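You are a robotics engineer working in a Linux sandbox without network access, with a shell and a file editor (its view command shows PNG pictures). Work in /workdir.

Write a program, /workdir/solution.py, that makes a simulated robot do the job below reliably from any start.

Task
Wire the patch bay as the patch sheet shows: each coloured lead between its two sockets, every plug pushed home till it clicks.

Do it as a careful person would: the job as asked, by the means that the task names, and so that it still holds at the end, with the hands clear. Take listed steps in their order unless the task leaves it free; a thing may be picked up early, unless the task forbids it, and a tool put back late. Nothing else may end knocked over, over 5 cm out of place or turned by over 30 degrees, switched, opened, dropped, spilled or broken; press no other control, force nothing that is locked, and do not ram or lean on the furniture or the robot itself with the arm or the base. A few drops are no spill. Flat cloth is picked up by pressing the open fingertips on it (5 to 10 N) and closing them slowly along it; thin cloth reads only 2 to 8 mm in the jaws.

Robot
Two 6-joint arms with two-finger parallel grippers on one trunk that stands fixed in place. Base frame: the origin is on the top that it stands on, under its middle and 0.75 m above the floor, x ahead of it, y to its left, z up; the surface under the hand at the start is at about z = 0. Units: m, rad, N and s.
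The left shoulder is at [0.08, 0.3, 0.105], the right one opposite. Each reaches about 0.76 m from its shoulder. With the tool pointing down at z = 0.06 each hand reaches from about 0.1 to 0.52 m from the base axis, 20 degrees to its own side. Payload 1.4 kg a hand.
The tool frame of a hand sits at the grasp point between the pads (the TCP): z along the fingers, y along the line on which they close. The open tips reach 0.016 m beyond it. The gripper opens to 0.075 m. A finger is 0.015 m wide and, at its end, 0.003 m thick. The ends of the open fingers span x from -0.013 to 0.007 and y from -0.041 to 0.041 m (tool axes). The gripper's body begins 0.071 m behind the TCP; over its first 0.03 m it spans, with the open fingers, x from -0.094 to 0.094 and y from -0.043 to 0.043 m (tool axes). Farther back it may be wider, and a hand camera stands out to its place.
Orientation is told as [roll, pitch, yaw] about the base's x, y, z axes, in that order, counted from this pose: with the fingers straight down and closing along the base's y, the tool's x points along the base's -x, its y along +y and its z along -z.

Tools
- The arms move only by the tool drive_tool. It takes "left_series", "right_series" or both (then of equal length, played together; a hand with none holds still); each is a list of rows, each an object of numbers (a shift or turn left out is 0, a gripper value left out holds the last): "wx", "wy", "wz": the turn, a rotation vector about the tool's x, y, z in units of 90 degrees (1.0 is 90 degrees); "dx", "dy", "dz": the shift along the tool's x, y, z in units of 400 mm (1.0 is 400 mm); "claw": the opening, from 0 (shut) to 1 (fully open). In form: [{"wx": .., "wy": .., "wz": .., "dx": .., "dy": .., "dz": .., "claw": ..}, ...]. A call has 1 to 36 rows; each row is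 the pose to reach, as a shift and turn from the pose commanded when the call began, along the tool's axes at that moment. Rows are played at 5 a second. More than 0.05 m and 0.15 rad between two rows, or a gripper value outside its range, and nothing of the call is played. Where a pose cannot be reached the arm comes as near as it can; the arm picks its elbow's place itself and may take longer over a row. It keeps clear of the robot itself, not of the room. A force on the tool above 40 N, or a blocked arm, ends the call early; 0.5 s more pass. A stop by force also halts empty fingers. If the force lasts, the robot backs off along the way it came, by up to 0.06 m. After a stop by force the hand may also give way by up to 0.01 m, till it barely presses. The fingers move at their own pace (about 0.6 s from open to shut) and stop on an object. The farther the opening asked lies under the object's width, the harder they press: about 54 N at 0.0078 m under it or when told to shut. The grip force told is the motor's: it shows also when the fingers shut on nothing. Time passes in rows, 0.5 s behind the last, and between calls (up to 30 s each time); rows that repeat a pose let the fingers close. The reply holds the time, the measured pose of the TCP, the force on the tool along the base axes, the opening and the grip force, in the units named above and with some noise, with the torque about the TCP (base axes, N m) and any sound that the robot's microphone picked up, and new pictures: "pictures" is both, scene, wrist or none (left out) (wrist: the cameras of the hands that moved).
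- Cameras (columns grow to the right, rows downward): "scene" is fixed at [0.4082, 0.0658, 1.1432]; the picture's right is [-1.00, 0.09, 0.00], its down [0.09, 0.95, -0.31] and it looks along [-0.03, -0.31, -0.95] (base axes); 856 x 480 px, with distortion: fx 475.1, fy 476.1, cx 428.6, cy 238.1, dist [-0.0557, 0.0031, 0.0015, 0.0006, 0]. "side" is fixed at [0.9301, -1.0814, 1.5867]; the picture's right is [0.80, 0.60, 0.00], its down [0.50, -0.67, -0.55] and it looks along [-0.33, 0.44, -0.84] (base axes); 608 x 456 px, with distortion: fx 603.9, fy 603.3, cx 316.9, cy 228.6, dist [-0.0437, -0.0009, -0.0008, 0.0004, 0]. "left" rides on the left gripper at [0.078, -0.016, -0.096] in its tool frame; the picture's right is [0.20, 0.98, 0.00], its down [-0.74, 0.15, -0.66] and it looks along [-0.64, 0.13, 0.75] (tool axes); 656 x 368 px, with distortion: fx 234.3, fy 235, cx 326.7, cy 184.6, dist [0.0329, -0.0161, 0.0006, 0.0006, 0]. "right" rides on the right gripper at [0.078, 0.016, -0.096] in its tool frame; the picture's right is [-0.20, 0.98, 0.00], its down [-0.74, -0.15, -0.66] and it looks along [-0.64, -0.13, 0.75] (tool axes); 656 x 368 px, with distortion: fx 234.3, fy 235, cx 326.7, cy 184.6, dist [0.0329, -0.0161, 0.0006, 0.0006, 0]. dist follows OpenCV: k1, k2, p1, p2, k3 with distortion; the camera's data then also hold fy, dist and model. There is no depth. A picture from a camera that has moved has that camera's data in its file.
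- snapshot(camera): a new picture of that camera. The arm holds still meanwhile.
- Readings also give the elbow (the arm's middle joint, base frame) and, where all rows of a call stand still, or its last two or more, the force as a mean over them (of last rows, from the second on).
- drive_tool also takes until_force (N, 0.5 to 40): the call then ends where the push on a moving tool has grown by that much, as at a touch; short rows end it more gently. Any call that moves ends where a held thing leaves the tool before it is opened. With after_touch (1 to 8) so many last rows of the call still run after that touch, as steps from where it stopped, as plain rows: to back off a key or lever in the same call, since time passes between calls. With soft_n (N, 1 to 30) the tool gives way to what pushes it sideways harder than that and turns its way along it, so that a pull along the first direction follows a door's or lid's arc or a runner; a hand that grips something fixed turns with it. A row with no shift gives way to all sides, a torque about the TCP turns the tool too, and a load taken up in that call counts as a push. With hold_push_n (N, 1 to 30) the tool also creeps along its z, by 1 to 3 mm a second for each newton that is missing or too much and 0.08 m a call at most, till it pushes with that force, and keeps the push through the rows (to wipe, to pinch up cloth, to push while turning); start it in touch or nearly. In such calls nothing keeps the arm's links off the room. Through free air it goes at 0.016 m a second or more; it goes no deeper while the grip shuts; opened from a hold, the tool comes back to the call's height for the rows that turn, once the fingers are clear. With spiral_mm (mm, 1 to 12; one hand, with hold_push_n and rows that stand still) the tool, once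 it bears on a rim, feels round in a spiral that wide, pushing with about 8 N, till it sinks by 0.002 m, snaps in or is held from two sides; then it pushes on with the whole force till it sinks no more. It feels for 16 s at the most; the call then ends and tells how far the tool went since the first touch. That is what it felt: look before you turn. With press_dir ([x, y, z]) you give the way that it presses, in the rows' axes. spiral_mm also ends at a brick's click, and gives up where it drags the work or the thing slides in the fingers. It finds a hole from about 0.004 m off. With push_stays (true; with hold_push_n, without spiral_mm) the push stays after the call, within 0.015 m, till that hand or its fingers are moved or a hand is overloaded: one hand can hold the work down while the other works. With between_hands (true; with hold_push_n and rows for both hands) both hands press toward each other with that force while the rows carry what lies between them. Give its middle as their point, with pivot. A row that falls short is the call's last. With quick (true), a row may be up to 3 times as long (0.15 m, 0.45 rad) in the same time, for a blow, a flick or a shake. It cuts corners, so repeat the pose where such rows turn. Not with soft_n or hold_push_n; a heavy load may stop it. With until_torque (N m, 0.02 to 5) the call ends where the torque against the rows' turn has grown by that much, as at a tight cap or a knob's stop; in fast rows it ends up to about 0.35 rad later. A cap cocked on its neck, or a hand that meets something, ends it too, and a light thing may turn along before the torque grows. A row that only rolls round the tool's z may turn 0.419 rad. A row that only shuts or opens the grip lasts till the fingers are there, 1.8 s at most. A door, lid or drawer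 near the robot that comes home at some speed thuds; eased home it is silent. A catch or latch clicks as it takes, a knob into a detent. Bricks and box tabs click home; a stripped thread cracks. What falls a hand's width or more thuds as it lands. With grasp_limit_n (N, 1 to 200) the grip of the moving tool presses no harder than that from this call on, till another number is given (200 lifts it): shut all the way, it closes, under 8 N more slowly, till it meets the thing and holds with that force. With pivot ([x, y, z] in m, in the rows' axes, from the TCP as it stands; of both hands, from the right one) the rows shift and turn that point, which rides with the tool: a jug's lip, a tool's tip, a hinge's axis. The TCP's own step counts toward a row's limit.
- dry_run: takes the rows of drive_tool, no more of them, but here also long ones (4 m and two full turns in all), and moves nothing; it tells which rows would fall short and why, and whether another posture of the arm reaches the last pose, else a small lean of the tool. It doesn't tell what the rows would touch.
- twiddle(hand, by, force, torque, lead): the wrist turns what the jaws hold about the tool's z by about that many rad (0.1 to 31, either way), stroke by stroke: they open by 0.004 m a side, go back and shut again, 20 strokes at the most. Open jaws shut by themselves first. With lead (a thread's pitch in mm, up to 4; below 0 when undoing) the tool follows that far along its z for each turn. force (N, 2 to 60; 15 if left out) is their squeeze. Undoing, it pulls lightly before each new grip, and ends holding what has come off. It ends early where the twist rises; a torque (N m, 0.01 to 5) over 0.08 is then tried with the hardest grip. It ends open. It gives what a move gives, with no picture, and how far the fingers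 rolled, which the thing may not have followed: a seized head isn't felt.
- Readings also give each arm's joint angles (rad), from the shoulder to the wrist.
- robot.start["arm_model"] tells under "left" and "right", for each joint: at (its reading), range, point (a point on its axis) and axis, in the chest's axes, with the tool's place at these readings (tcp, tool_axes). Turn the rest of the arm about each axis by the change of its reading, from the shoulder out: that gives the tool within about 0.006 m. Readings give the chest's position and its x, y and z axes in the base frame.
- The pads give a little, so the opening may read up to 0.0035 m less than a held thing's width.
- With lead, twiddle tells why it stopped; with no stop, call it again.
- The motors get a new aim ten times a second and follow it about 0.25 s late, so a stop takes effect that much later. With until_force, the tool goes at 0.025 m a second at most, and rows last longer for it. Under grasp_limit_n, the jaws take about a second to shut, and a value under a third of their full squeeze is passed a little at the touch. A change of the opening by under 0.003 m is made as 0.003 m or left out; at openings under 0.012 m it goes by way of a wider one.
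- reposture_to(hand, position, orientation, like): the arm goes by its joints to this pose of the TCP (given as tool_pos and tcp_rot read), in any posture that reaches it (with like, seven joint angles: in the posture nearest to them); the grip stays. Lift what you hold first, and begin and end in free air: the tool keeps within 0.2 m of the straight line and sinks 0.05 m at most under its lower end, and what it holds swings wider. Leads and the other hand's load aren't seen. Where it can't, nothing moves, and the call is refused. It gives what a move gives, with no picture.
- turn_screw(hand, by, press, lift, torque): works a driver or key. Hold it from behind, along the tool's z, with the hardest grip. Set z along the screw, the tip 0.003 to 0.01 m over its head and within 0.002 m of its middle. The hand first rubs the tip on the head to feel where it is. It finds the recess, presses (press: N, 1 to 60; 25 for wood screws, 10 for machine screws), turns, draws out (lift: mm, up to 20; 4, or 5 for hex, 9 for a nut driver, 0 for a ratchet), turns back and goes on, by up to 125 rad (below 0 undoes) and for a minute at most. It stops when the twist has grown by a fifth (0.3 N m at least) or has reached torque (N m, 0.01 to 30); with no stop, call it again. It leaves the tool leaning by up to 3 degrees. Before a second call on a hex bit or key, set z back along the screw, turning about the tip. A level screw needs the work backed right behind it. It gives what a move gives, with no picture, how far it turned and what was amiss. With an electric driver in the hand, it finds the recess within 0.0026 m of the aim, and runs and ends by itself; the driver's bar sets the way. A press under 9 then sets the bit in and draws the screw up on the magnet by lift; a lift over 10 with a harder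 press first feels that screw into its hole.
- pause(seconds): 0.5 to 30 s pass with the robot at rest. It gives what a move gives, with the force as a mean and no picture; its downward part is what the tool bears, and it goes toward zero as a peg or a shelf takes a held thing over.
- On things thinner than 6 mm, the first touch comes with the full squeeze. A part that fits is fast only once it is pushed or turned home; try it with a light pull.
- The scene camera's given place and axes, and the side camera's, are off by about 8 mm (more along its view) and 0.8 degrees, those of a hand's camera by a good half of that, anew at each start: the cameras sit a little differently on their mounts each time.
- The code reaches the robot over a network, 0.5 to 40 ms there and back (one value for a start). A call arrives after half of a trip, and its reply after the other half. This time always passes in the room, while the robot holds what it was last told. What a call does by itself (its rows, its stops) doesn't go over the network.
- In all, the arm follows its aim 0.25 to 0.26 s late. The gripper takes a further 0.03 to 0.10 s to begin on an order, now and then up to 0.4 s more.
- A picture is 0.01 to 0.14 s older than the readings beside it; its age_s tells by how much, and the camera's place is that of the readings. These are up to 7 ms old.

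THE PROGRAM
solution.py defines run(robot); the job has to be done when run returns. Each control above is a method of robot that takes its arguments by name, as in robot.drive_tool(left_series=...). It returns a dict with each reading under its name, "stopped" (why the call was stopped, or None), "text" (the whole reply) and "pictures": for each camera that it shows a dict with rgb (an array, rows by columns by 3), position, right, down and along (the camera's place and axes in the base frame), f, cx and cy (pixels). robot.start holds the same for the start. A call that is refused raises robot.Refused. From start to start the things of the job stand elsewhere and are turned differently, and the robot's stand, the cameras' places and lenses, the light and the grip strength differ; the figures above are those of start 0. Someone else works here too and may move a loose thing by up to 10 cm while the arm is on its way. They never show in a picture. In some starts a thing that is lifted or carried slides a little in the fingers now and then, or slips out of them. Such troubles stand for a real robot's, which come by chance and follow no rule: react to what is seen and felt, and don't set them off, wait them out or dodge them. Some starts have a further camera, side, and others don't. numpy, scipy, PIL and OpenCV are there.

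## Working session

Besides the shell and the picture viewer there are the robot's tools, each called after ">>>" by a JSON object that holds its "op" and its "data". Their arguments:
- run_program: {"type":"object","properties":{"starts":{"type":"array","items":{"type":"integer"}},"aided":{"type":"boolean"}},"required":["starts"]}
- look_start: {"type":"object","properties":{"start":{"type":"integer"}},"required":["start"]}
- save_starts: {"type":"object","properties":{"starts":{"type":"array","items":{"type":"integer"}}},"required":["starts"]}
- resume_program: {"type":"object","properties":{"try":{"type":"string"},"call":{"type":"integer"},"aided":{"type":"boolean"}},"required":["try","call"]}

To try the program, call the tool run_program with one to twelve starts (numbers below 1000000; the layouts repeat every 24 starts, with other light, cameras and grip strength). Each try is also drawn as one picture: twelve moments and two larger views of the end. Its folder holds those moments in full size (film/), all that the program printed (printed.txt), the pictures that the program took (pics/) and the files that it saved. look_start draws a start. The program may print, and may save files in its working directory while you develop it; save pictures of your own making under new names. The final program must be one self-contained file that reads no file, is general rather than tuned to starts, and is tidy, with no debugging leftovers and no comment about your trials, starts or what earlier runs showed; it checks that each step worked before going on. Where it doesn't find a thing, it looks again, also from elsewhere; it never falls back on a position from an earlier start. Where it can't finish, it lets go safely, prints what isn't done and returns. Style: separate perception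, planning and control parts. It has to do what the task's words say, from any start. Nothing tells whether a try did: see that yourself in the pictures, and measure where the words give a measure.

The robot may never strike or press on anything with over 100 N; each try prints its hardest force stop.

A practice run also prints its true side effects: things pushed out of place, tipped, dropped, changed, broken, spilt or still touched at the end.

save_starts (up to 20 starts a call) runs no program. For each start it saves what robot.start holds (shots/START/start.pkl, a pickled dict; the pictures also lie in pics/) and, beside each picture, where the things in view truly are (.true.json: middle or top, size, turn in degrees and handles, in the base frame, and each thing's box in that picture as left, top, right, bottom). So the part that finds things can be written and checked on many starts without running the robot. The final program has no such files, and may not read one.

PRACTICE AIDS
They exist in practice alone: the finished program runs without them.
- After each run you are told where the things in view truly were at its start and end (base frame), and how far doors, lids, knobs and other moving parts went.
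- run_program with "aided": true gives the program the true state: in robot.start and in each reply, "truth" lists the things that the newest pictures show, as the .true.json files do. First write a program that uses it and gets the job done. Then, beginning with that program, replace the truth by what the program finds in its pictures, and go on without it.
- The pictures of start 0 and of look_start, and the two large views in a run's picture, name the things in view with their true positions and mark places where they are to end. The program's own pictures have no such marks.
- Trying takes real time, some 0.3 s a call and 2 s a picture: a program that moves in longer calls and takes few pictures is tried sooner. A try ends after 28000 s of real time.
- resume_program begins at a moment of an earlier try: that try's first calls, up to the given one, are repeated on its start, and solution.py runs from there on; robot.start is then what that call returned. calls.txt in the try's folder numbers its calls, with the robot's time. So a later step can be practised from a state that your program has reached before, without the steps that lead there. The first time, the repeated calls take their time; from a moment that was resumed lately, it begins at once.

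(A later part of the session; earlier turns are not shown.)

```bash
cd /workdir && ls && wc -l src/* && cat build.py sub.py && cat dev.py e24.py
```

```text
bay0.py
build.py
cal.pkl
cal1.py
cal2.py
cal3.pkl
cal3.py
cal4.py
cal5.py
cal6.py
core.py
dev.py
dry2.pkl
ds.py
e1.py
e10.py
e11.py
e12.py
e13.py
e14.py
e15.py
e16.py
e16lib.py
e17.py
e18.py
e19.py
e2.py
e20.py
e21.py
e22.py
e23.py
e24.py
e3.py
e4.py
e5.py
e6.py
e7.py
e8.py
e9.py
ev.py
geo0.py
kin0.py
lib0.py
m1.py
m2.py
mont.py
pics
pv.py
runs
sh.sh
sh2.py
shots
solution.py
src
start0
sub.py
t1.py
t10.py
t11.py
t12.py
t13.py
t14.py
t15.py
t16.py
t17.py
t18.py
t19.py
t2.py
t20.py
t21.py
t22.py
t23.py
t24.py
t25.py
t26.py
t27.py
t28.py
t29.py
t3.py
t30.py
t4.py
t5.py
t6.py
t7.py
t8.py
t9.py
tl.py
tr.py
v
vr.py
vw.py
vz.py
zp.py
  167 src/10_geometry.py
  103 src/20_bay.py
  250 src/30_plugs.py
   35 src/32_clutter.py
   72 src/35_sheet.py
  140 src/50_arm.py
   80 src/55_room.py
  151 src/60_table.py
   54 src/65_wiring.py
  122 src/70_hand.py
  154 src/75_scout.py
  129 src/80_picker.py
  219 src/85_fitter.py
   90 src/90_job.py
 1766 total
import glob,sys
src=''.join(open(f).read() for f in sorted(glob.glob('/workdir/src/[0-9]*.py')))
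open('/workdir/core.py','w').write(src.rstrip()+'\n')
if len(sys.argv)>1:
    open('/workdir/solution.py','w').write((src+''.join(open('/workdir/'+f).read()+'\n' for f in sys.argv[1:] if f!='final')).rstrip()+'\n')
import ast,builtins
t=ast.parse(open('/workdir/solution.py').read());defs=set(dir(builtins))
for n in ast.walk(t):
    if isinstance(n,ast.Name) and not isinstance(n.ctx,ast.Load): defs.add(n.id)
    elif isinstance(n,(ast.FunctionDef,ast.ClassDef)): defs.add(n.name)
    elif isinstance(n,ast.arg): defs.add(n.arg)
    elif isinstance(n,ast.alias): defs.add((n.asname or n.name).split('.')[0])
    elif isinstance(n,ast.ExceptHandler) and n.name: defs.add(n.name)
print('undefined:',sorted({n.id for n in ast.walk(t) if isinstance(n,ast.Name) and n.id not in defs}))
def sub(f,old,new):
    f='/workdir/src/'+f if f[0].isdigit() else f
    s=open(f).read();assert s.count(old)==1,(f,s.count(old),old[:60]);open(f,'w').write(s.replace(old,new))
def between(f,a,b,new):
    """replace from the start of a up to (not including) b; b=None: to the end"""
    f='/workdir/src/'+f if f[0].isdigit() else f
    s=open(f).read();assert s.count(a)==1,(f,s.count(a),a);i=s.index(a);j=len(s) if b is None else s.index(b,i+1);open(f,'w').write(s[:i]+new+s[j:])
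# ---- development harness (not part of the final program)
import pickle, time, os, copy, glob, traceback, io
from collections import namedtuple
np.set_printoptions(precision=4,suppress=True,linewidth=170)
KEYS=('clock','left_','right_','chest ')
def extra(r): return ' | '.join(l for l in r['text'].split('\n') if not l.startswith(KEYS+('stops so far',)) and 'joints allow' not in l)
STACK=[];CALL=[0];TRUTH=[[]];JOB=[None];NOTES=[]
def say(*a):
    with open('trace.txt','a') as f: print(*a,file=f)
def note(*a):
    s=' '.join(str(x) for x in a);NOTES.append(s);say('##',s)
def mm(v,d=0): return '['+' '.join(f'{x*1000:.{d}f}' for x in v)+']'
def taxis(t):
    y=np.radians(t['yaw']);k=np.radians(t['tilt'])
    return np.array([-np.sin(y)*np.sin(k),np.cos(y)*np.sin(k),-np.cos(k)])
def tplugs(col): return [Plug(t['centre'],taxis(t)) for t in TRUTH[0] if t['name']==col+' jack plug']
def ypr(R):
    a=Rotation.from_matrix(R@FINGERS_DOWN).as_euler('ZYX',degrees=True);return f'{a[0]:.0f}/{-a[1]:.0f}/{a[2]:.0f}'
def record(r,**k):
    d={a:b for a,b in r.items() if a!='pictures'};d['pictures']={n:{a:(b if a!='rgb' else cv2.imencode('.png',b)[1]) for a,b in p.items()} for n,p in r.get('pictures',{}).items()}
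    d.update(k,call=CALL[0],tag='.'.join(STACK))
    with open('log.pkl','ab') as f: pickle.dump(d,f)
    if r.get('truth') and r.get('pictures'): TRUTH[0]=r['truth']
class Wrap:
    def __init__(s,robot): s.r=robot;s.start=robot.start;s.Refused=robot.Refused
    def drive_tool(s,**k):
        r=s.r.drive_tool(**k);CALL[0]+=1;return r
    def dry_run(s,**k):
        r=s.r.dry_run(**k);CALL[0]+=1;return r
    def snapshot(s,**k):
        r=s.r.snapshot(**k);CALL[0]+=1;record(r);say(CALL[0],'snapshot',k);return r
_play=Hand.play
def play(self,readings,claw,**o):
    ok=_play(self,readings,claw,**o);r=self.reply;a=self.arm
    record(r,side=self.side,cal=(a.offsets,a.mount,a.shift),filled=dict(JOB[0].fitter.filled) if hasattr(JOB[0],'fitter') else {})
    P=self.pose;x=extra(r)
    say(f"{CALL[0]} {'.'.join(STACK[-2:])} t={r['clock']:.0f} p={mm(P.to_world(PAD))} {ypr(P.R)} e={mm(self.reading.p-self.command.p)} w={self.width*1000:.1f} {x[:220]}")
    if r['stopped'] or 'short by' in x or r.get('heard') not in (None,'','snap'): note(CALL[0],'.'.join(STACK[-1:]),re.sub(r'right hand out of reach.*?can: |stops so far[^|]*\| |\(right hand\)| \(1 is at the shoulder\)','',x)[:70])
    return ok
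Hand.play=play
def short(x):
    if isinstance(x,Plug): return f'P({mm(x.middle,1)} {x.axis.round(2)} {x.score:.2f})'.replace('  ',' ')
    if isinstance(x,Clutter): return ''
    if isinstance(x,(tuple,list)): return '('+', '.join(short(y) for y in x)+')'
    if isinstance(x,float): return f'{x:.4f}'
    if isinstance(x,Pose): return f'{mm(x.p,1)}'
    return str(x)[:60]
def traced(cls,name):
    f=getattr(cls,name)
    def g(*a,**k):
        STACK.append(name)
        try:
            r=f(*a,**k)
            if r is not None or name in('pinch','take_upright','find_standing'): say('   <',name,short(r))
            return r
        finally: STACK.pop()
    setattr(cls,name,g)
for cls in (Scout,Picker,Fitter,Job):
    for name,f in list(vars(cls).items()):
        if callable(f) and not name.startswith('_') and name not in ('look','upright','check_held','grasp_pose','empty','behind','close_look','heading_at','scene','spot_leads','look_for_plugs'): traced(cls,name)
def versus(p,col):
    T=tplugs(col)
    if not T: return ''
    t=min(T,key=lambda t:norm(t.middle-p.middle));d=max((t.axis,t.axis*[-1,-1,1]),key=lambda d:d@p.axis)
    return f'err {mm(p.middle-t.middle,1)} tip {mm(p.tip-t.middle-TIP*d,1)} {np.degrees(np.arccos(min(1,d@p.axis))):.0f}deg'
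def truths(col): return ' T:'+' '.join(f'{mm(t.middle)}/{t.lean:.0f}' for t in tplugs(col)) if tplugs(col) else ''
def spy(name):
    f=globals()[name]
    def g(v,col,*a,**k):
        r=f(v,col,*a,**k);P=r if isinstance(r,list) else [r]
        if name=='held_plug':
            w=r.moved(v[-1].tool);say(f'     held th={upright_tilt(r):.0f} {mm(r.middle,1)} {r.score:.2f} tip {mm(w.tip,1)} lean {w.lean:.1f}',versus(w,col),'n',len(getattr(v[-1],'sockets',[])),'fix',mm(v[-1].tool.p-v[-1].reckoned.p,1),truths(col))
        else: say('    ',name,col,*[f'{mm(p.middle)}/{p.lean:.0f} {p.score:.2f} {versus(p,col)};' for p in P[:2]],truths(col))
        return r
    globals()[name]=g
for n in ('held_plug','lying_plugs','standing_plugs','seated_plug'): spy(n)
def _get(s): return {k:v for k,v in vars(s).items() if k not in('logs','grey','open','channels')}
def _set(s,d):
    vars(s).update(d);s.open=np.ones(s.rgb.shape[:2],np.float32);s.logs=np.log(s.rgb.astype(np.float32)+6);s.grey=np.log(s.rgb.mean(axis=2,dtype=np.float32)+12);s.channels={}
View.__getstate__=_get;View.__setstate__=_set
class Pk(pickle.Pickler):
    def persistent_id(s,o):
        if isinstance(o,Wrap): return 'robot'
        if isinstance(o,dict) and 'pictures' in o: return 'reply'
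        if isinstance(o,type) and o.__module__==Job.__module__: return 'c'+o.__name__
def checkpoint(job,i):
    r=job.hand.reply;b=io.BytesIO();Pk(b).dump((job,i));open(f'ck_{CALL[0]:04d}_{r["clock"]:.1f}_{r["right_tool_pos"][0]:.4f}_{r["right_tool_pos"][1]:.4f}.pkl','wb').write(b.getvalue());say('CHECKPOINT',i,'call',CALL[0])
def restore(robot):
    r=robot.start;F=glob.glob('/workdir/runs/*/ck_*.pkl')
    def d(f):
        c,x,y=map(float,os.path.basename(f)[:-4].split('_')[2:]);return abs(c-r['clock'])/100+abs(x-r['right_tool_pos'][0])+abs(y-r['right_tool_pos'][1])
    f=min(F,key=d);print('resume',f[14:],round(d(f),4));CALL[0]=int(os.path.basename(f).split('_')[1])
    class U(pickle.Unpickler):
        def persistent_load(s,k): return robot if k=='robot' else r if k=='reply' else globals()[k[1:]]
    return U(open(f,'rb')).load()
def run(robot):
    robot=Wrap(robot);t=time.process_time()
    try: main(robot)
    except Trouble as e: note('TROUBLE',CALL[0],e)
    except Exception: note(traceback.format_exc()[-600:])
    print(' ; '.join(NOTES)[-900:]);print('cpu',round(time.process_time()-t))
def main(robot):
    if robot.start['clock']>0: job,i=restore(robot);JOB[0]=job
    else:
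        job=JOB[0]=Job(robot);record(robot.start);job.survey();i=0
        say('bay',mm(job.room.bay.p,1),'sheet corner',mm(job.room.stand.to_world([0,0.17,0])),job.wiring)
    for i in range(i,LAST):
        job.hand.move();checkpoint(job,i);step=next_step(job.wiring,job.fitter.filled,job.fitter.home)
        if not step: break
        getattr(job,step[0])(step[1],*step[2]);note(step[0][0],step[1][:2],f"{job.hand.reply['clock']:.0f}s")
    else: job.hand.move();checkpoint(job,LAST)
    note('home',sorted(job.fitter.home))
LAST=14
```

```bash
cd /workdir && cat src/50_arm.py src/65_wiring.py src/70_hand.py
```

```text
# =============================================================================
# Arm model: kinematics, and what the joint readings are off by
# =============================================================================

JOINTS = [0, 1, 3, 4, 5, 6]


class Arm:
    """Kinematics of one arm, with joint offsets, sag and the hand camera's mounting error."""

    LINK_MASSES = (1.0, 1.0, 0.5, 0.9)
    SAG_PER_NM = np.radians([0.0, 0.14, 0.11, 0.4, 0.5, 0.0])
    SLACK = np.radians([0.0, -0.85, 0.15, 0.0, 0.0, 0.0])
    GIVE_PER_NM = 1 / np.array([80.0, 80.0, 80.0, 9.3, 9.5, 10.0])

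    def __init__(self, start, side):
        model = start["arm_model"][side]
        chest = Pose(start["chest position"], np.transpose(start["chest axes"]))
        self.rest = np.array(model["at"])[JOINTS]
        self.low, self.high = np.array(model["range"])[JOINTS].T
        self.points = chest.to_world(np.array(model["point"])[JOINTS])
        self.axes = unit(np.array(model["axis"])[JOINTS]) @ chest.R.T
        u, _, vt = np.linalg.svd(np.transpose(model["tool_axes"]))
        self.tool = chest @ Pose(model["tcp"], u @ vt)
        self.ahead, _ = self.inverse(Pose(self.points[0] * [1, 1, 0] + [0.27, 0.0, 0.12], FINGERS_DOWN))
        self.adjust(np.zeros(15))

    def adjust(self, errors):
        """Take the joints' offsets, the camera's mounting error, and the error of the tool's place right ahead."""
        self.offsets, self.mount = self.SLACK + errors[:6], errors[6:12]
        bent = self.ahead + self.offsets + self.sag(self.ahead)
        self.shift = errors[12:15] + self.forward(self.ahead).p - self.forward(bent).p

    def chain(self, q):
        """Tool pose, joint points and joint axes at the angles q (which may be stacked)."""
        link = Pose(np.zeros(q.shape[:-1] + (3,)), np.broadcast_to(np.eye(3), q.shape[:-1] + (3, 3)))
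        turns = turn(self.axes * (q - self.rest)[..., None])
        points, axes = [], []
        for i, point in enumerate(self.points):
            points.append(link.p + link.R @ point)
            axes.append(link.R @ self.axes[i])
            link = link @ Pose(point - turns[..., i, :, :] @ point, turns[..., i, :, :])
        return link @ self.tool, np.stack(points, -2), np.stack(axes, -2)

    def forward(self, q):
        return self.chain(q)[0]

    def inverse(self, goal, margin=0.0):
        """Joint angles nearest to the goal pose(s) within the joints' ranges, and by how much they miss."""
        away = goal.p - self.points[0]
        q = np.zeros(goal.p.shape[:-1] + (6,)) + [0.0, 0.5, 1.3, 1.1, np.pi / 2, 0.0]
        q[..., 0] = np.arctan2(away[..., 1], away[..., 0]) * self.axes[0, 2]
        low, high = self.low + margin, self.high - margin
        for _ in range(25):
            tool, points, axes = self.chain(q)
            miss = np.concatenate([goal.p - tool.p, 0.1 * rotvec_of(goal.R @ np.swapaxes(tool.R, -1, -2))], -1)
            effect = np.concatenate([np.cross(axes, tool.p[..., None, :] - points), 0.1 * axes], -1)
            pull = (effect @ miss[..., None])[..., 0]
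            effect = effect * ~(((q <= low) & (pull < 0)) | ((q >= high) & (pull > 0)))[..., None]
            step = np.linalg.solve(effect @ np.swapaxes(effect, -1, -2) + 1e-4 * np.eye(6), effect @ miss[..., None])[..., 0]
            q = np.clip(q + step / np.maximum(1, 2.5 * np.abs(step).max(axis=-1, keepdims=True)), low, high)
            if np.abs(step).max() < 1e-4:
                break
        return q, norm(miss)

    def sag(self, q):
        """How far the weight of the links bends each joint."""
        tool, points, axes = self.chain(q)
        joint = np.moveaxis(points, -2, 0)
        centres = ((joint[1] + joint[2]) / 2, (joint[2] + joint[3]) / 2, joint[4], joint[5] + 0.03 * tool.R[..., 2])
        torque = 0.0
        for centre, mass, carriers in zip(centres, self.LINK_MASSES, (2, 3, 4, 6)):
            moment = np.cross(centre[..., None, :] - points, -9.8 * mass * UP)
            torque = torque + np.sum(axes * moment, axis=-1) * (np.arange(6) < carriers)
        return torque * self.SAG_PER_NM

    def correction(self, q):
        """The motion that takes the hand from where it is read to where it truly is."""
        return self.forward(q + self.offsets + self.sag(q)).shifted(self.shift) @ self.forward(q).inverse()

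    def true_camera(self, q, told):
        return self.correction(q) @ told @ Pose(self.mount[:3], turn(self.mount[3:]))

    def reading_for(self, goal):
        """The pose(s) to command for the true goal, or for the nearest that the joints allow."""
        q, _ = self.inverse(goal.shifted(-self.shift))
        q = q - self.offsets - self.sag(q)
        cramped = ((q < self.low + 0.02) | (q > self.high - 0.02)).any(axis=-1)
        if cramped.any():
            q = np.where(cramped[..., None], self.inverse(self.forward(q), 0.02)[0], q)
        return self.forward(q)

    def braced(self, goal, point, force):
        """What to aim at so that the soft joints hold the goal while a point of the tool exerts the force."""
        q, _ = self.inverse(goal)
        tool, points, axes = self.chain(q)
        torque = np.sum(axes * np.cross(tool.to_world(point) - points, force), axis=-1)
        return self.forward(q + torque * self.GIVE_PER_NM)

    def reaches(self, goal, margin=0.04):
        """Whether the true goal(s) can be had with that much room to the joints' limits."""
        q, miss = self.inverse(goal.shifted(-self.shift), -0.1)
        q = q - self.offsets - self.sag(q)
        return (miss < 5e-4) & ((q > self.low + margin) & (q < self.high - margin)).all(axis=-1)


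class Calibration:
    """Fits the arm's errors and the bay's pose to all sightings of the sockets so far."""

    SPREAD = np.concatenate([np.radians([0.6, 0.4, 0.4, 2.4, 2.0, 2.2]), [0.003, 0.003, 0.007], [0.008] * 3,
                             [0.002] * 3, [0.03, 0.03, 0.05]])

    def __init__(self, arm, bay):
        self.arm, self.first_guess, self.bay = arm, bay, bay
        self.values = np.zeros(len(self.SPREAD))
        self.sightings = []

    def add(self, view, numbers, pixels):
        self.lens = view
        self.sightings.append((view.angles, view.told, numbers, pixels))

    def fit(self):
        """Gives the typical error, in pixels, of each sighting."""
        angles, told, numbers, pixels = zip(*self.sightings)
        angles, told = np.array(angles), Pose.stack(told)
        which = np.repeat(np.arange(len(numbers)), [len(part) for part in numbers])
        sockets, pixels = SOCKETS[np.concatenate(numbers)], np.concatenate(pixels)

        def errors(values):
            x = values * self.SPREAD
            self.arm.adjust(x[:15])
            self.bay = self.first_guess.nudged(np.array([x[15], x[16], 0, 0, 0, x[17]]))
            seen = self.arm.true_camera(angles, told).inverse()[which].to_world(self.bay.to_world(sockets)[:, None])
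            return self.lens.project(seen[:, 0], Pose(np.zeros(3))) - pixels
        self.values = least_squares(lambda x: np.append(errors(x) / 1.2, x), self.values,
                                    loss="soft_l1", f_scale=2.0, max_nfev=12).x
        left = norm(errors(self.values))
        return np.array([np.median(left[which == i]) for i in range(len(numbers))])


# =============================================================================
# Planning: the order of the work, and moves over the bay
# =============================================================================

ROW = 6


def parking_of(wiring):
    """For each colour, in the order of the work, the near socket from which its lead crosses no other."""
    return {colour: number for number, colour in enumerate(sorted(wiring, key=lambda colour: max(wiring[colour])))}


def next_step(wiring, filled, home):
    """What to do next, as (verb, colour, sockets), or None when all is done.

    A lead can't be lowered across another one. So all leads are first set in side by side, each with one
    plug in its far socket, and then the near plugs, which the hand gets at freely, change places.
    """
    for number, colour in filled.items():
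        if number in wiring[colour] and number not in home:
            return "press", colour, (number,)
    for colour, park in parking_of(wiring).items():
        if list(filled.values()).count(colour) < 2:
            return "bring", colour, (park, max(wiring[colour]))
    astray = [number for number in sorted(filled, reverse=True) if number not in wiring[filled[number]]]
    spare = [number for number in range(ROW) if number not in filled]
    for number in astray:
        if min(wiring[filled[number]]) in spare:
            return "shift", filled[number], (number, min(wiring[filled[number]]))
    return ("shift", filled[astray[0]], (astray[0], spare[0])) if astray else None


def best_heading(room, place, taken, wish=-44.0):
    """The heading from which the hand holds an upright plug at a place clear of the room and the taken sockets."""
    headings = np.arange(-62.0, -9.0, 2.0)
    clear = room.clearance(tool_at(PAD, place * [1, 1, 0] + 0.1 * UP, headings, 53.0))
    others = room.holes[list(taken)] - place
    behind, aside = -ahead(headings) @ others.T, abs(ahead(headings + 90) @ others.T)
    half_width = np.interp(behind, [-0.012, 0.05, 0.06], [0.01, 0.027, 0.045])
    apart = np.hypot(np.maximum(aside - half_width, 0), np.maximum(-behind - 0.012, 0)) - BARREL_RADIUS
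    merit = np.minimum(clear, 0.015) + np.minimum(apart.min(axis=1, initial=1.0), 0.016) - 0.00015 * abs(headings - wish)
    return headings[merit.argmax()]


def way_between(room, start, goal, taken):
    """Places for a plug's tip from over one near socket to over another, round the taken ones between them."""
    holes = room.holes[[start, goal]]
    if not any(min(start, goal) < number < max(start, goal) for number in taken):
        return [holes[1] + 0.015 * UP]
    out = -0.032 * room.bay.R[:, 0] + 0.05 * UP
    middle = [holes[0] + share * (holes[1] - holes[0]) + out for share in (0.15, 0.5, 0.85)]
    return middle + [holes[1] + 0.03 * UP, holes[1] + 0.015 * UP]


# =============================================================================
# Control: one hand
# =============================================================================

class Trouble(Exception):
    """A step did not work out."""


class Slipped(Trouble):
    """The plug is no longer in the fingers."""


def interpolate(start, goals, step, angle_step):
    """Poses that lead from the start through the goals in steps no longer than given."""
    poses = []
    for goal in goals:
        distance, angle = start.gap_to(goal)
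        count = max(1, int(np.ceil(max(distance / step, angle / angle_step))))
        swing = rotvec_of(start.R.T @ goal.R)
        poses += [Pose(start.p + part * (goal.p - start.p), start.R @ turn(part * swing))
                  for part in np.arange(1, count + 1) / count]
        start = goal
    return poses


def calmed(path, rows=4):
    """The path averaged over one swing of a hanging plug, so that it leaves the plug still."""
    path = path[:1] * (rows - 2) + path + path[-1:] * (rows - 1)
    parts = [Pose.stack(path[i:i + rows]) for i in range(len(path) - rows + 1)]
    return [Pose(part.p.mean(axis=0), Rotation.from_matrix(part.R).mean().as_matrix()) for part in parts]


class Hand:
    """Drives one arm. Goals are true poses of the tool; the arm model turns them into commands."""

    MOST_ROWS = 36

    def __init__(self, robot, side):
        self.robot, self.side = robot, side
        self.arm = Arm(robot.start, side)
        self.reply = robot.start
        self.command = self.reading
        self.heard = ""

    def read(self, name):
        return self.reply[f"{self.side}_{name}"]

    @property
    def angles(self):
        return np.array(self.read("joint angles"))[JOINTS]

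    @property
    def reading(self):
        return Pose(self.read("tool_pos"), Rotation.from_euler("xyz", self.read("tcp_rot")).as_matrix() @ FINGERS_DOWN)

    @property
    def pose(self):
        """Where the tool truly is."""
        return self.arm.correction(self.angles) @ self.reading

    @property
    def aim(self):
        """Where the tool would truly come to rest in free air."""
        return self.arm.correction(self.angles) @ self.command

    @property
    def width(self):
        return self.read("width")

    def move(self, *goals, step=0.04, angle_step=0.13, rest=0, claw=None, calm=False, **options):
        """Go through the goals, then rest for some rows. Tells whether no stop came between."""
        path = interpolate(self.aim, goals, step, angle_step) if goals else []
        path = calmed([self.aim] + path) if calm else path
        readings = list(self.arm.reading_for(Pose.stack(path))) if path else []
        readings = interpolate(self.command, readings, 0.048, 0.145) if path else [self.command]
        readings += readings[-1:] * rest
        pictures = options.pop("pictures", "none")
        while readings:
            part, readings = readings[:self.MOST_ROWS], readings[self.MOST_ROWS:]
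            if not self.play(part, claw, pictures="none" if readings else pictures, **options):
                return False
        return True

    def play(self, readings, claw, **options):
        rows = []
        for reading in readings:
            own = self.command.inverse() @ reading
            values = np.concatenate([own.p / 0.4, rotvec_of(own.R) / (np.pi / 2)])
            rows.append(dict(zip(("dx", "dy", "dz", "wx", "wy", "wz"), values.tolist())))
            if claw is not None:
                rows[-1]["claw"] = float(claw)
        self.reply = self.robot.drive_tool(**{f"{self.side}_series": rows}, **options)
        self.heard += str(self.reply.get("heard") or "")
        short = re.search(r"row (\d+): .*?short by ([\d.]+) m and ([\d.]+) rad", self.reply["text"])
        whole = not self.reply["stopped"] and not short
        if whole:
            self.command = readings[-1]
        elif not self.reply["stopped"]:
            before, row = ([self.command] + readings)[int(short[1]) - 1:int(short[1]) + 1]
            line = Pose.stack([before] + interpolate(before, [row], 0.0005, 0.002))
            distance, angle = line.gap_to(row)
            self.command = line[np.argmin(abs(distance - float(short[2])) + 0.1 * abs(angle - float(short[3])))]
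        else:
            self.command = self.reading
        return whole

    def look(self, *goals, **options):
        """Go through the goals and take a picture at rest."""
        self.move(*goals, **{"rest": 1, **options}, pictures="wrist")
        if self.side not in self.reply["pictures"]:
            self.move(pictures="wrist")
        return self.view()

    def view(self):
        """The hand camera's picture of the last move, with the camera's true pose."""
        view = View(self.reply["pictures"][self.side])
        view.told, view.angles = view.pose, self.angles
        view.pose = self.arm.true_camera(view.angles, view.told)
        view.tool = view.reckoned = self.pose
        return view
```

```bash
cd /workdir && cat src/85_fitter.py
```

```text
# =============================================================================
# Control: plugs and sockets
# =============================================================================

# Where a lead's free plug is from the held one: hanging (ahead, left), and standing upright (left).
HANGING_APART, STANDING_APART = np.array([0.006, 0.043]), 0.057
PRESS_TILT = 15.0


class Fitter:
    """Sets held plugs into sockets, takes upright ones, and presses them home."""

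    # Where to aim next after a miss: (ahead, left) of the hole as it is seen.
    PROBING = np.array([(0, 0), (2, 0), (-2, 0), (0, 1.8), (0, -1.8), (4, 0), (-4, 0), (2.5, 2.5), (-2.5, -2.5)]) / 1000

    def __init__(self, hand, room):
        self.hand, self.room = hand, room
        self.filled = {}
        self.home = set()

    def look(self, *goals, **options):
        """A picture whose pose is corrected by the empty sockets in it."""
        view = self.hand.look(*goals, **options)
        view.sockets, _ = fix_view(view, self.room.bay, self.empty())
        return view

    def empty(self):
        return [number for number in range(len(SOCKETS)) if number not in self.filled]

    def check_held(self, colour):
        if not holds_barrel(self.hand):
            raise Slipped(f"the {colour} plug slipped from the fingers")

    def upright(self, held, place, heading):
        return tool_at(held.tip, place, heading, upright_tilt(held))

    def land(self, colour, held, number, heading):
        """Lower the lead till its free plug stands on the bay, and the held one is just over the socket.

        Gives the held plug as it sits now, and the free plug if that stands.
        """
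        hand, hole = self.hand, self.room.holes[number]
        spot = hole + STANDING_APART * ahead(heading + 90)
        above = spot - HANGING_APART @ ahead(heading + np.array([0, 90]))
        hand.move(self.upright(held, above * [1, 1, 0] + CARRY_HEIGHT * UP, heading), step=0.03, calm=True)
        for attempt in range(3):
            self.check_held(colour)
            hand.move(self.upright(held, above + 0.035 * UP, heading), step=0.02, calm=True)
            view = self.look(self.upright(held, hole + 0.02 * UP, heading), self.upright(held, hole + 0.012 * UP, heading), step=0.012)
            self.check_held(colour)
            held, free = held_plug([view], colour, held, 0.004), self.find_standing(view, colour, spot, 0.035, hole)
            if free is None or free.lean < 13 + 3 * attempt or attempt == 2:
                return held, free
            above = above + 0.7 * (free.at(BOOT_END) - free.tip) * [1, 1, 0]
            tip = self.room.bay.to_own(free.tip + 0.7 * (free.at(BOOT_END) - free.tip) * [1, 1, 0])
            above -= self.room.bay.R @ np.append(tip[:2] - np.clip(tip[:2], 0.012 - BAY_HALF, BAY_HALF - 0.012), 0)
            hand.move(self.upright(held, above + 0.09 * UP, heading), step=0.02, calm=True)

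    def find_standing(self, view, colour, spot, reach, shun):
        """The plug that stands on the bay or in a socket within reach of the spot, other than that over shun."""
        plugs = standing_plugs([view], colour, spot, reach, self.room.holes[self.empty()])
        plugs = [plug for plug in plugs if plug.score > 0.8 and plug.lean < 40 and norm((plug.middle - shun)[:2]) > 0.018]
        return plugs[0] if plugs else None

    def seat(self, colour, held, number, heading):
        """Set the held plug into the socket, as far as its first catch, and let go. Gives it as it sits."""
        hand, hole = self.hand, self.room.holes[number]
        for ahead_by, left_by in self.PROBING:
            target = hole + ahead_by * ahead(heading) + left_by * ahead(heading + 90)
            held, height = self.align(colour, held, target, heading)
            top = hand.aim
            depth = self.push_in(held, height, heading)
            self.check_held(colour)
            if depth > 0.006:
                self.filled[number] = colour
                hand.move(hand.pose, step=0.02)
                return seated_plug([self.look(claw=NARROW)], colour, hole)
            hand.move(top.shifted(0.005 * UP), step=0.01)
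        raise Trouble(f"the {colour} plug would not go into its socket")

    def push_in(self, held, height, heading):
        """Lower the held plug with a growing push, rocking it where it binds. Gives how deep it went."""
        hand = self.hand
        top, start, sunk = hand.aim, hand.pose.to_world(held.tip)[2], 0.003
        mouth = held.at(TIP - 0.005)
        for force, rocks in ((1.5, 0), (2.0, 0), (4.0, 0), (6.0, 0), (6.0, 4), (7.0, 7)):
            goal = top.shifted(-(sunk + 0.005) * UP)
            leans = np.radians(rocks) * np.array([[1, 0], [-1, 0], [0, 0.5], [0, -0.5], [0, 0]] if rocks else [[0, 0]])
            goals = [Pose.placing(mouth, goal.to_world(mouth), turn(lean @ [ahead(heading + 90), ahead(heading)]) @ goal.R) for lean in leans]
            hand.move(*(hand.arm.braced(goal, held.tip, -force * UP) for goal in goals), step=0.007, angle_step=0.05, rest=1)
            sunk = start - hand.pose.to_world(held.tip)[2]
            depth = sunk - height - 0.0005 * force
            if depth > 0.0155 or force > 1.5 and depth < 0.003:
                break
        return depth

    def align(self, colour, held, target, heading):
        """Bring the held plug's tip just over the target. Gives the plug, and how high its tip is."""
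        hand, views = self.hand, []
        goal = self.upright(held, target + 0.008 * UP, heading)
        for attempt in range(7):
            views.append(self.look(goal, step=0.008))
            self.check_held(colour)
            held = held_plug(views[-3:], colour, held, 0.003 if attempt else 0.004)
            plug = held.moved(views[-1].tool)
            error = target + 0.004 * UP - plug.tip
            if norm(error[:2]) < 0.0008 + 0.0002 * attempt and abs(error[2]) < 0.005 and plug.lean < 2.5 + attempt:
                break
            righting = np.cross(plug.axis, -UP) * (plug.lean > 1.5)
            goal = Pose.placing(held.tip, hand.aim.to_world(held.tip) + error, turn(righting) @ hand.aim.R)
        return held, plug.tip[2] - target[2]

    def grasp_pose(self, plug, heading):
        """The pose that takes an upright plug by its barrel from behind."""
        lean = np.degrees(np.arctan2(-plug.axis @ ahead(heading), -plug.axis[2]))
        aside = np.clip(np.arcsin(plug.axis @ ahead(heading + 90)), -0.17, 0.17)
        R = turn(aside * ahead(heading)) @ attitude(heading, np.clip(52 - lean, 38, 56))
        return Pose.placing(PAD - [0, 0, 0.005], plug.at(GRIP_PLACE), R)

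    def take_upright(self, colour, plug, heading, find):
        """Take a plug that stands about as given; find(view) tells how it does. Gives it in the tool's frame, or None."""
        hand = self.hand
        for _ in range(3):
            view = self.look(self.behind(self.grasp_pose(plug, heading), 0.032), step=0.02, claw=WIDE)
            before, plug = plug, find(view)
            if plug is None:
                return None
            if norm(plug.at(-0.017) - before.at(-0.017)) < 0.012:
                break
        goal = self.grasp_pose(plug, heading).shifted(hand.pose.p - view.tool.p)
        hand.move(goal, step=0.012, rest=1)
        if norm(goal.p - hand.pose.p) > 0.004:
            hand.move(hand.aim.shifted(goal.p - hand.pose.p), step=0.01, rest=1)
        guess = plug.moved(hand.pose.shifted(view.tool.p - view.reckoned.p).inverse())
        hand.move(claw=0, rest=2)
        if holds_barrel(hand):
            return Plug(guess.middle * [1, 0, 1], guess.axis * [1, 0, 1])
        hand.move(claw=WIDE, rest=1)
        self.back_off()
        return None

    def behind(self, pose, distance):
        """The pose drawn back and a little up, with the camera raised where it would come too near the robot."""
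        heading, _ = stance_of(pose)
        place = pose.to_world(PAD) - distance * ahead(heading) + 0.008 * UP
        poses = Pose.placing(PAD, place, turn(np.radians(np.arange(0, 45, 3))[:, None] * ahead(heading + 90)) @ pose.R)
        gaps = np.minimum(self.room.clearance(poses), 0.004)
        return poses[int(gaps.argmax())]

    def back_off(self):
        self.hand.move(self.behind(self.hand.aim, 0.028), step=0.02)

    def draw_out(self, colour, held):
        """Lift the held plug till its tip is clear of the bay's top."""
        hand, start = self.hand, self.hand.pose
        goal = start.shifted((BAY_HEIGHT + 0.014 - start.to_world(held.tip)[2]) * UP)
        for force in (0.0, 6.0, 12.0):
            hand.move(hand.arm.braced(goal, held.tip, force * UP), step=0.012)
            self.check_held(colour)
            if hand.pose.to_world(held.tip)[2] > BAY_HEIGHT + 0.003:
                return
        raise Trouble(f"the {colour} plug would not come out")

    def press(self, colour, number, plug, heading):
        """Push the plug in a socket home, from a stance behind it and back to one. Tells whether it clicked.

        The hand is stood up high over the plug, or the corner of a finger would pass through the cable's loop.
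        """
        hand, hole = self.hand, self.room.holes[number]
        over = hole * [1, 1, 0] + 0.14 * UP
        hand.move(tool_at(FINGERTIP, over - 0.015 * ahead(heading), heading, 50.0), tool_at(FINGERTIP, over, heading, PRESS_TILT),
                  step=0.025, claw=AJAR)
        for _ in range(2):
            if number not in self.home and self.take_boot(colour, hole, plug, heading):
                self.bear_down(number)
        hand.move(tool_at(FINGERTIP, over - 0.012 * UP, heading, PRESS_TILT), tool_at(FINGERTIP, over - 0.015 * ahead(heading), heading, 45.0),
                  step=0.025, claw=AJAR)
        return number in self.home

    def bear_down(self, number):
        """Push on the shoulder of the plug whose boot is in the fingers, harder and harder till it clicks."""
        hand = self.hand
        top, hand.heard = hand.pose, ""
        for force in (6, 14, 19, 24):
            sunk = top.p[2] - hand.pose.p[2]
            hand.move(hand.arm.braced(top.shifted(-(sunk + 0.004) * UP), FINGERTIP, -force * UP), step=0.012, rest=1)
            if "snap" in hand.heard:
                self.home.add(number)
                break
        hand.move(hand.pose, step=0.02)
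        hand.move(claw=NARROW, rest=1, grasp_limit_n=200)

    def take_boot(self, colour, hole, plug, heading):
        """Close the fingertips lightly on the boot of a plug in a socket, and stand it straight."""
        hand = self.hand
        view = self.look(tool_at(FINGERTIP, plug.at(BOOT), heading, PRESS_TILT), step=0.015, claw=NARROW)
        for _ in range(3):
            seen = seated_plug([view], colour, hole)
            plug = seen if seen.score > 0.6 else plug
            for _ in range(2):
                error = plug.at(BOOT) - view.tool.to_world(FINGERTIP)
                if norm(error) > 0.0016 and norm(hand.aim.p - hand.pose.p) < 0.018:
                    view = self.look(hand.aim.shifted(error))
            hand.move(claw=0, rest=2, grasp_limit_n=6)
            if 0.0055 < hand.width < 0.0108:
                if plug.lean > 2.5:
                    hand.move(hand.aim.shifted((hole - plug.at(BOOT)) * [1, 1, 0]), rest=1)
                return True
            plug = Plug(plug.middle + (0.005 if hand.width > 0.008 else -0.005) * UP, plug.axis)
            view = self.look(claw=NARROW, grasp_limit_n=200)
        return False

    def leave(self):
        """Draw back out of the cables, then rise."""
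        heading, tilt = stance_of(self.hand.aim)
        place = self.hand.aim.to_world(PAD) - 0.025 * ahead(heading) + 0.03 * UP
        self.hand.move(tool_at(PAD, place, heading, min(tilt, 50.0)), tool_at(PAD, place * [1, 1, 0] + 0.23 * UP, max(heading, -50.0), 40.0), step=0.03)
```

```bash
cd /workdir && cat src/90_job.py src/75_scout.py
```

```text
# =============================================================================
# The job
# =============================================================================

class Job:
    """Surveys the scene, plans the wiring and carries it out step by step."""

    def __init__(self, robot):
        self.robot = robot
        self.hand = Hand(robot, "right")
        self.scout = Scout(robot, self.hand)

    def survey(self):
        hand, scout = self.hand, self.scout
        idle = Hand(self.robot, "left")
        idle.move(Pose(idle.pose.p + [-0.05, 0.11, 0.09], attitude(0, 10)))
        hand.move(Pose([max(hand.pose.p[0], 0.31), hand.pose.p[1], 0.14], attitude(0, 5)))
        bay = scout.calibrate(scout.find_bay())
        stand, self.wiring = scout.read_sheet(bay)
        self.room = Room(bay, stand, hand.arm.points[0])
        self.picker = Picker(hand, self.room, scout)
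        self.fitter = Fitter(hand, self.room)

    def work(self):
        while step := next_step(self.wiring, self.fitter.filled, self.fitter.home):
            verb, colour, sockets = step
            {"bring": self.bring, "shift": self.shift, "press": self.press}[verb](colour, *sockets)

    def heading_at(self, place):
        return best_heading(self.room, place, [n for n in self.fitter.filled if norm((self.room.holes[n] - place)[:2]) > 0.01])

    def bring(self, colour, near, far):
        """Take a lead from the table and set both its plugs into sockets."""
        fitter, hole = self.fitter, self.room.holes[near]
        heading = self.heading_at(hole)
        held = self.picker.take(colour)
        for attempt in range(3):
            held, free = fitter.land(colour, held, near, heading)
            if free is None:
                hoist(self.hand, held)
                continue
            anchor = fitter.seat(colour, held, near, heading)
            fitter.back_off()
            held = fitter.take_upright(colour, free, heading, lambda view: fitter.find_standing(view, colour, free.tip, 0.02, hole))
            if held is not None:
                fitter.draw_out(colour, held)
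                return self.finish(colour, held, far, [self.room.holes[far] + 0.015 * UP])
            held = self.unplug(colour, near, anchor, heading)
            hoist(self.hand, held)
        raise Trouble(f"the {colour} lead would not stand on the bay")

    def unplug(self, colour, number, plug, heading):
        fitter, hole = self.fitter, self.room.holes[number]
        for _ in range(2):
            held = fitter.take_upright(colour, plug, heading, lambda view: seated_plug([view], colour, hole))
            if held is not None:
                fitter.draw_out(colour, held)
                del fitter.filled[number]
                return held
        raise Trouble(f"the {colour} plug could not be taken out of its socket")

    def finish(self, colour, held, number, way):
        """Carry the held plug along the way to a socket, and press it home if it is to stay there."""
        fitter, heading = self.fitter, self.heading_at(way[-1])
        self.hand.move(*(fitter.upright(held, place, self.heading_at(place)) for place in way), step=0.015, angle_step=0.1)
        plug = fitter.seat(colour, held, number, heading)
        if number in self.wiring[colour]:
            fitter.press(colour, number, plug, heading)
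        fitter.leave()

    def come_behind(self, number):
        hole = self.room.holes[number]
        heading = self.heading_at(hole)
        travel(self.hand, self.room, tool_at(PAD, hole - 0.045 * ahead(heading) + 0.17 * UP, heading, 45.0), claw=WIDE)
        return heading

    def shift(self, colour, start, goal):
        """Move a plug from one near socket to another."""
        held = self.unplug(colour, start, Plug.through(self.room.holes[start] - 0.017 * UP, TIP, -UP), self.come_behind(start))
        self.finish(colour, held, goal, way_between(self.room, start, goal, self.fitter.filled))

    def press(self, colour, number):
        """Push home a plug that sits in its socket."""
        fitter, hole = self.fitter, self.room.holes[number]
        pressed = fitter.press(colour, number, Plug.through(hole - 0.017 * UP, TIP, -UP), self.come_behind(number))
        fitter.leave()
        if not pressed:
            raise Trouble(f"a {colour} plug would not go home")


# =============================================================================
# Control: getting about and looking round
# =============================================================================

TRAVEL_HEIGHT = 0.26


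def overhead(hand, room, pose):
    """The place, heading and tilt of a pose high over the given one. The heading does not wrap within the wrist's range."""
    heading, _ = stance_of(pose)
    place = pose.to_world(PAD) * [1, 1, 0] + TRAVEL_HEIGHT * UP
    bearing = heading_of(place - room.shoulder)
    tries = grid_of(np.arange(0.0, 0.2, 0.02), np.arange(-40.0, 61.0, 5.0))
    tries = tries[np.argsort(500 * tries[:, 0] + abs(tries[:, 1] - 20 * np.cos(np.radians(heading - bearing))))]
    places = place + tries[:, :1] * ahead(bearing)
    poses = tool_at(PAD, places, heading, tries[:, 1])
    best = int((hand.arm.reaches(poses, 0.05) & (room.clearance(poses) > 0.02)).argmax())
    return np.append(places[best], [bearing + wrapped(heading - bearing), tries[best, 1]])


def travel(hand, room, goal, **options):
    """Go to the goal with an empty hand: straight if that is clear, else high above everything."""
    start = hand.aim
    line = Pose.stack([start] + interpolate(start, [goal], 0.02, 0.1))
    gaps = room.clearance(line, 0.04, ARCH_TOP - BAY_HEIGHT)
    way = []
    if gaps.min() < np.clip(min(gaps[0], gaps[-1]) - 0.002, 0.0, 0.015) or start.gap_to(goal)[1] > 1.2:
        stations = np.linspace(overhead(hand, room, start), overhead(hand, room, goal), 5)
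        stations[1:-1, 0] = np.maximum(stations[1:-1, 0], room.bay.p[0] - 0.02)
        way = list(tool_at(PAD, stations[:, :3], stations[:, 3], stations[:, 4]))
    return hand.move(*way, goal, **options)


class Scout:
    """Finds the bay, the sheet and the leads, and calibrates the arm on the way."""

    # Places of the tool (from the bay's middle, on the table), headings, tilts and rolls.
    BAY_LOOKS = ((0.02, 0.0, 0.14, 0, 5, 0), (0.02, -0.07, 0.11, 40, 5, 0), (-0.01, -0.05, 0.09, 0, 20, 15),
                 (-0.01, 0.05, 0.09, 0, 20, -15), (0.02, 0.07, 0.11, -40, 5, 0), (0.03, 0.0, 0.11, 60, 10, 0),
                 (0.03, 0.0, 0.11, -60, 10, 0), (0.0, 0.0, 0.11, 0, 10, 0))
    # Places of the tool from the foot of the sheet, headings and tilts.
    SHEET_LOOKS = ((0.16, 0.1, 0.18, -100, 30), (0.16, 0.2, 0.18, -80, 20), (0.2, 0.0, 0.2, -105, 25), (0.2, -0.1, 0.2, -115, 20))
    # Places on the table, from the bay's middle, where a lead is looked for when the scene camera doesn't show it.
    TABLE_LOOKS = ((-0.08, 0.2), (-0.08, 0.36), (0.05, 0.42), (0.05, 0.22), (0.04, -0.22), (0.07, -0.36), (-0.06, -0.22), (-0.1, 0.0))

    def __init__(self, robot, hand):
        self.robot, self.hand = robot, hand
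        self.scene_fix = Pose(np.zeros(3))
        self.overviews = []

    def scene(self):
        view = View(self.robot.snapshot(camera="scene")["pictures"]["scene"])
        view.pose = self.scene_fix @ view.pose
        return view

    def find_bay(self):
        """The bay's pose in the scene camera's picture, with the hand moved aside if it hides it."""
        hand, shoulder = self.hand, self.hand.arm.points[0]
        guess = Pose([0.3, shoulder[1], BAY_HEIGHT])
        for aside in (None, 0.3, -0.25):
            if aside is not None:
                hand.move(Pose([0.33, shoulder[1] + aside, 0.2], attitude(0, 15)))
            self.overviews.append(self.scene())
            bay, score = find_plate(self.overviews[-1], guess, 0.25, range(-30, 31, 3))
            if score > 0.45:
                return bay
        raise Trouble("the patch bay was not found")

    def calibrate(self, seen):
        """Look at the sockets from several sides. Gives the bay's true pose."""
        hand, calibration = self.hand, Calibration(self.hand.arm, seen)
        for x, y, z, heading, tilt, roll in self.BAY_LOOKS:
            if len(calibration.sightings) == 5:
                break
            view = hand.look(Pose(calibration.bay.p * [1, 1, 0] + [x, y, z], attitude(heading, tilt, roll)), claw=1)
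            sighting = survey_sockets(view, calibration.bay)
            if sighting:
                calibration.add(view, *sighting)
                calibration.fit()
        if len(calibration.sightings) < 3:
            raise Trouble("the sockets could not be made out")
        self.scene_fix = calibration.bay @ seen.inverse()
        for view in self.overviews:
            view.pose = self.scene_fix @ view.pose
        return calibration.bay

    def read_sheet(self, bay):
        """The pose of the sheet's stand, and the two sockets of each colour."""
        hand, place = self.hand, bay.p * [1, 1, 0]
        hand.move(Pose(place + [0.01, 0.3, 0.16], attitude(45, 20)))
        fits, stand = np.zeros((len(SOCKETS), len(HUES) + 1)), None
        for look in (None,) + self.SHEET_LOOKS:
            guess = stand or Pose(place + [-0.13, -0.25, 0.0])
            if look:
                pose = guess @ Pose(look[:3], attitude(*look[3:]))
                view = hand.look(*[Pose(place + [0.03, 0.0, 0.2], attitude(-30, 20))] * (look == self.SHEET_LOOKS[0]), pose, claw=0)
                blank_out_hand(view, 0.004)
            else:
                view = self.scene()
                self.overviews.append(view)
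            seen = survey_card(view, guess, (0.02, 0.025), 0) if stand else survey_card(view, guess, (0.22, 0.45), 40)
            if seen:
                stand, fits = stand or seen, fits + dot_colours(view, seen)
                if wiring_of(fits):
                    return stand, wiring_of(fits)
        raise Trouble("the patch sheet could not be read")

    def find_lead(self, room, planner, colour):
        """The plugs of a lead that lies on the table, from close by, and a map of the other leads."""
        views = self.overviews + [self.scene()]
        clutter, hints = Clutter(colour, room.bay.p + [0.0, 0.06, 0.0]), []
        for view in views:
            room.blank_out(view)
        for view in views[::-1]:
            plugs = [plug for plug in lying_plugs(view, colour, room.bay.p[:2] + [0, 0.06], (0.19, 0.55))[:2] if plug.score > 0.72]
            places = [plug.at(GRIP_PLACE) for plug in plugs]
            if view is views[-1]:
                clutter.update(view, plugs, 3.0)
            if len(plugs) == 2 and norm(places[0] - places[1]) < 0.12 and plugs[1].score > 0.8:
                hints.insert(0, np.mean(places, axis=0))
                break
            hints += places
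        looked, best = [], []
        for target in hints + [room.bay.p * [1, 1, 0] + [x, y, 0] for x, y in self.TABLE_LOOKS]:
            for _ in range(3):
                if not best and any(norm(target - place) < 0.04 for place in looked):
                    break
                looked.append(target)
                plugs = self.look_for_plugs(room, planner, colour, target, clutter)
                best = max(best, plugs, key=lambda found: sum(plug.score for plug in found))
                if not plugs:
                    break
                target = np.mean([plug.at(GRIP_PLACE) for plug in plugs], axis=0)
                if norm(target - looked[-1]) < (0.06 if len(plugs) == 2 else 0.015):
                    break
            if best and best[0].score > 0.82:
                return best, clutter
            best = []
        raise Trouble(f"the {colour} lead was not found on the table")

    def look_for_plugs(self, room, planner, colour, target, clutter):
        pose = planner.viewpoint(target, heading_of(target - room.shoulder) / 3)
        if pose is None:
            return []
        travel(self.hand, room, pose, claw=1)
        view = self.hand.look(rest=0)
        room.blank_out(view)
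        plugs = lying_plugs(view, colour, target[:2], (0.14, 0.18))
        plugs = [plug for plug in plugs[:2] if plug.score > max(0.7, 0.75 * plugs[0].score)]
        blank_out_hand(view, self.hand.width)
        clutter.update(view, plugs, 0.3)
        return plugs
```

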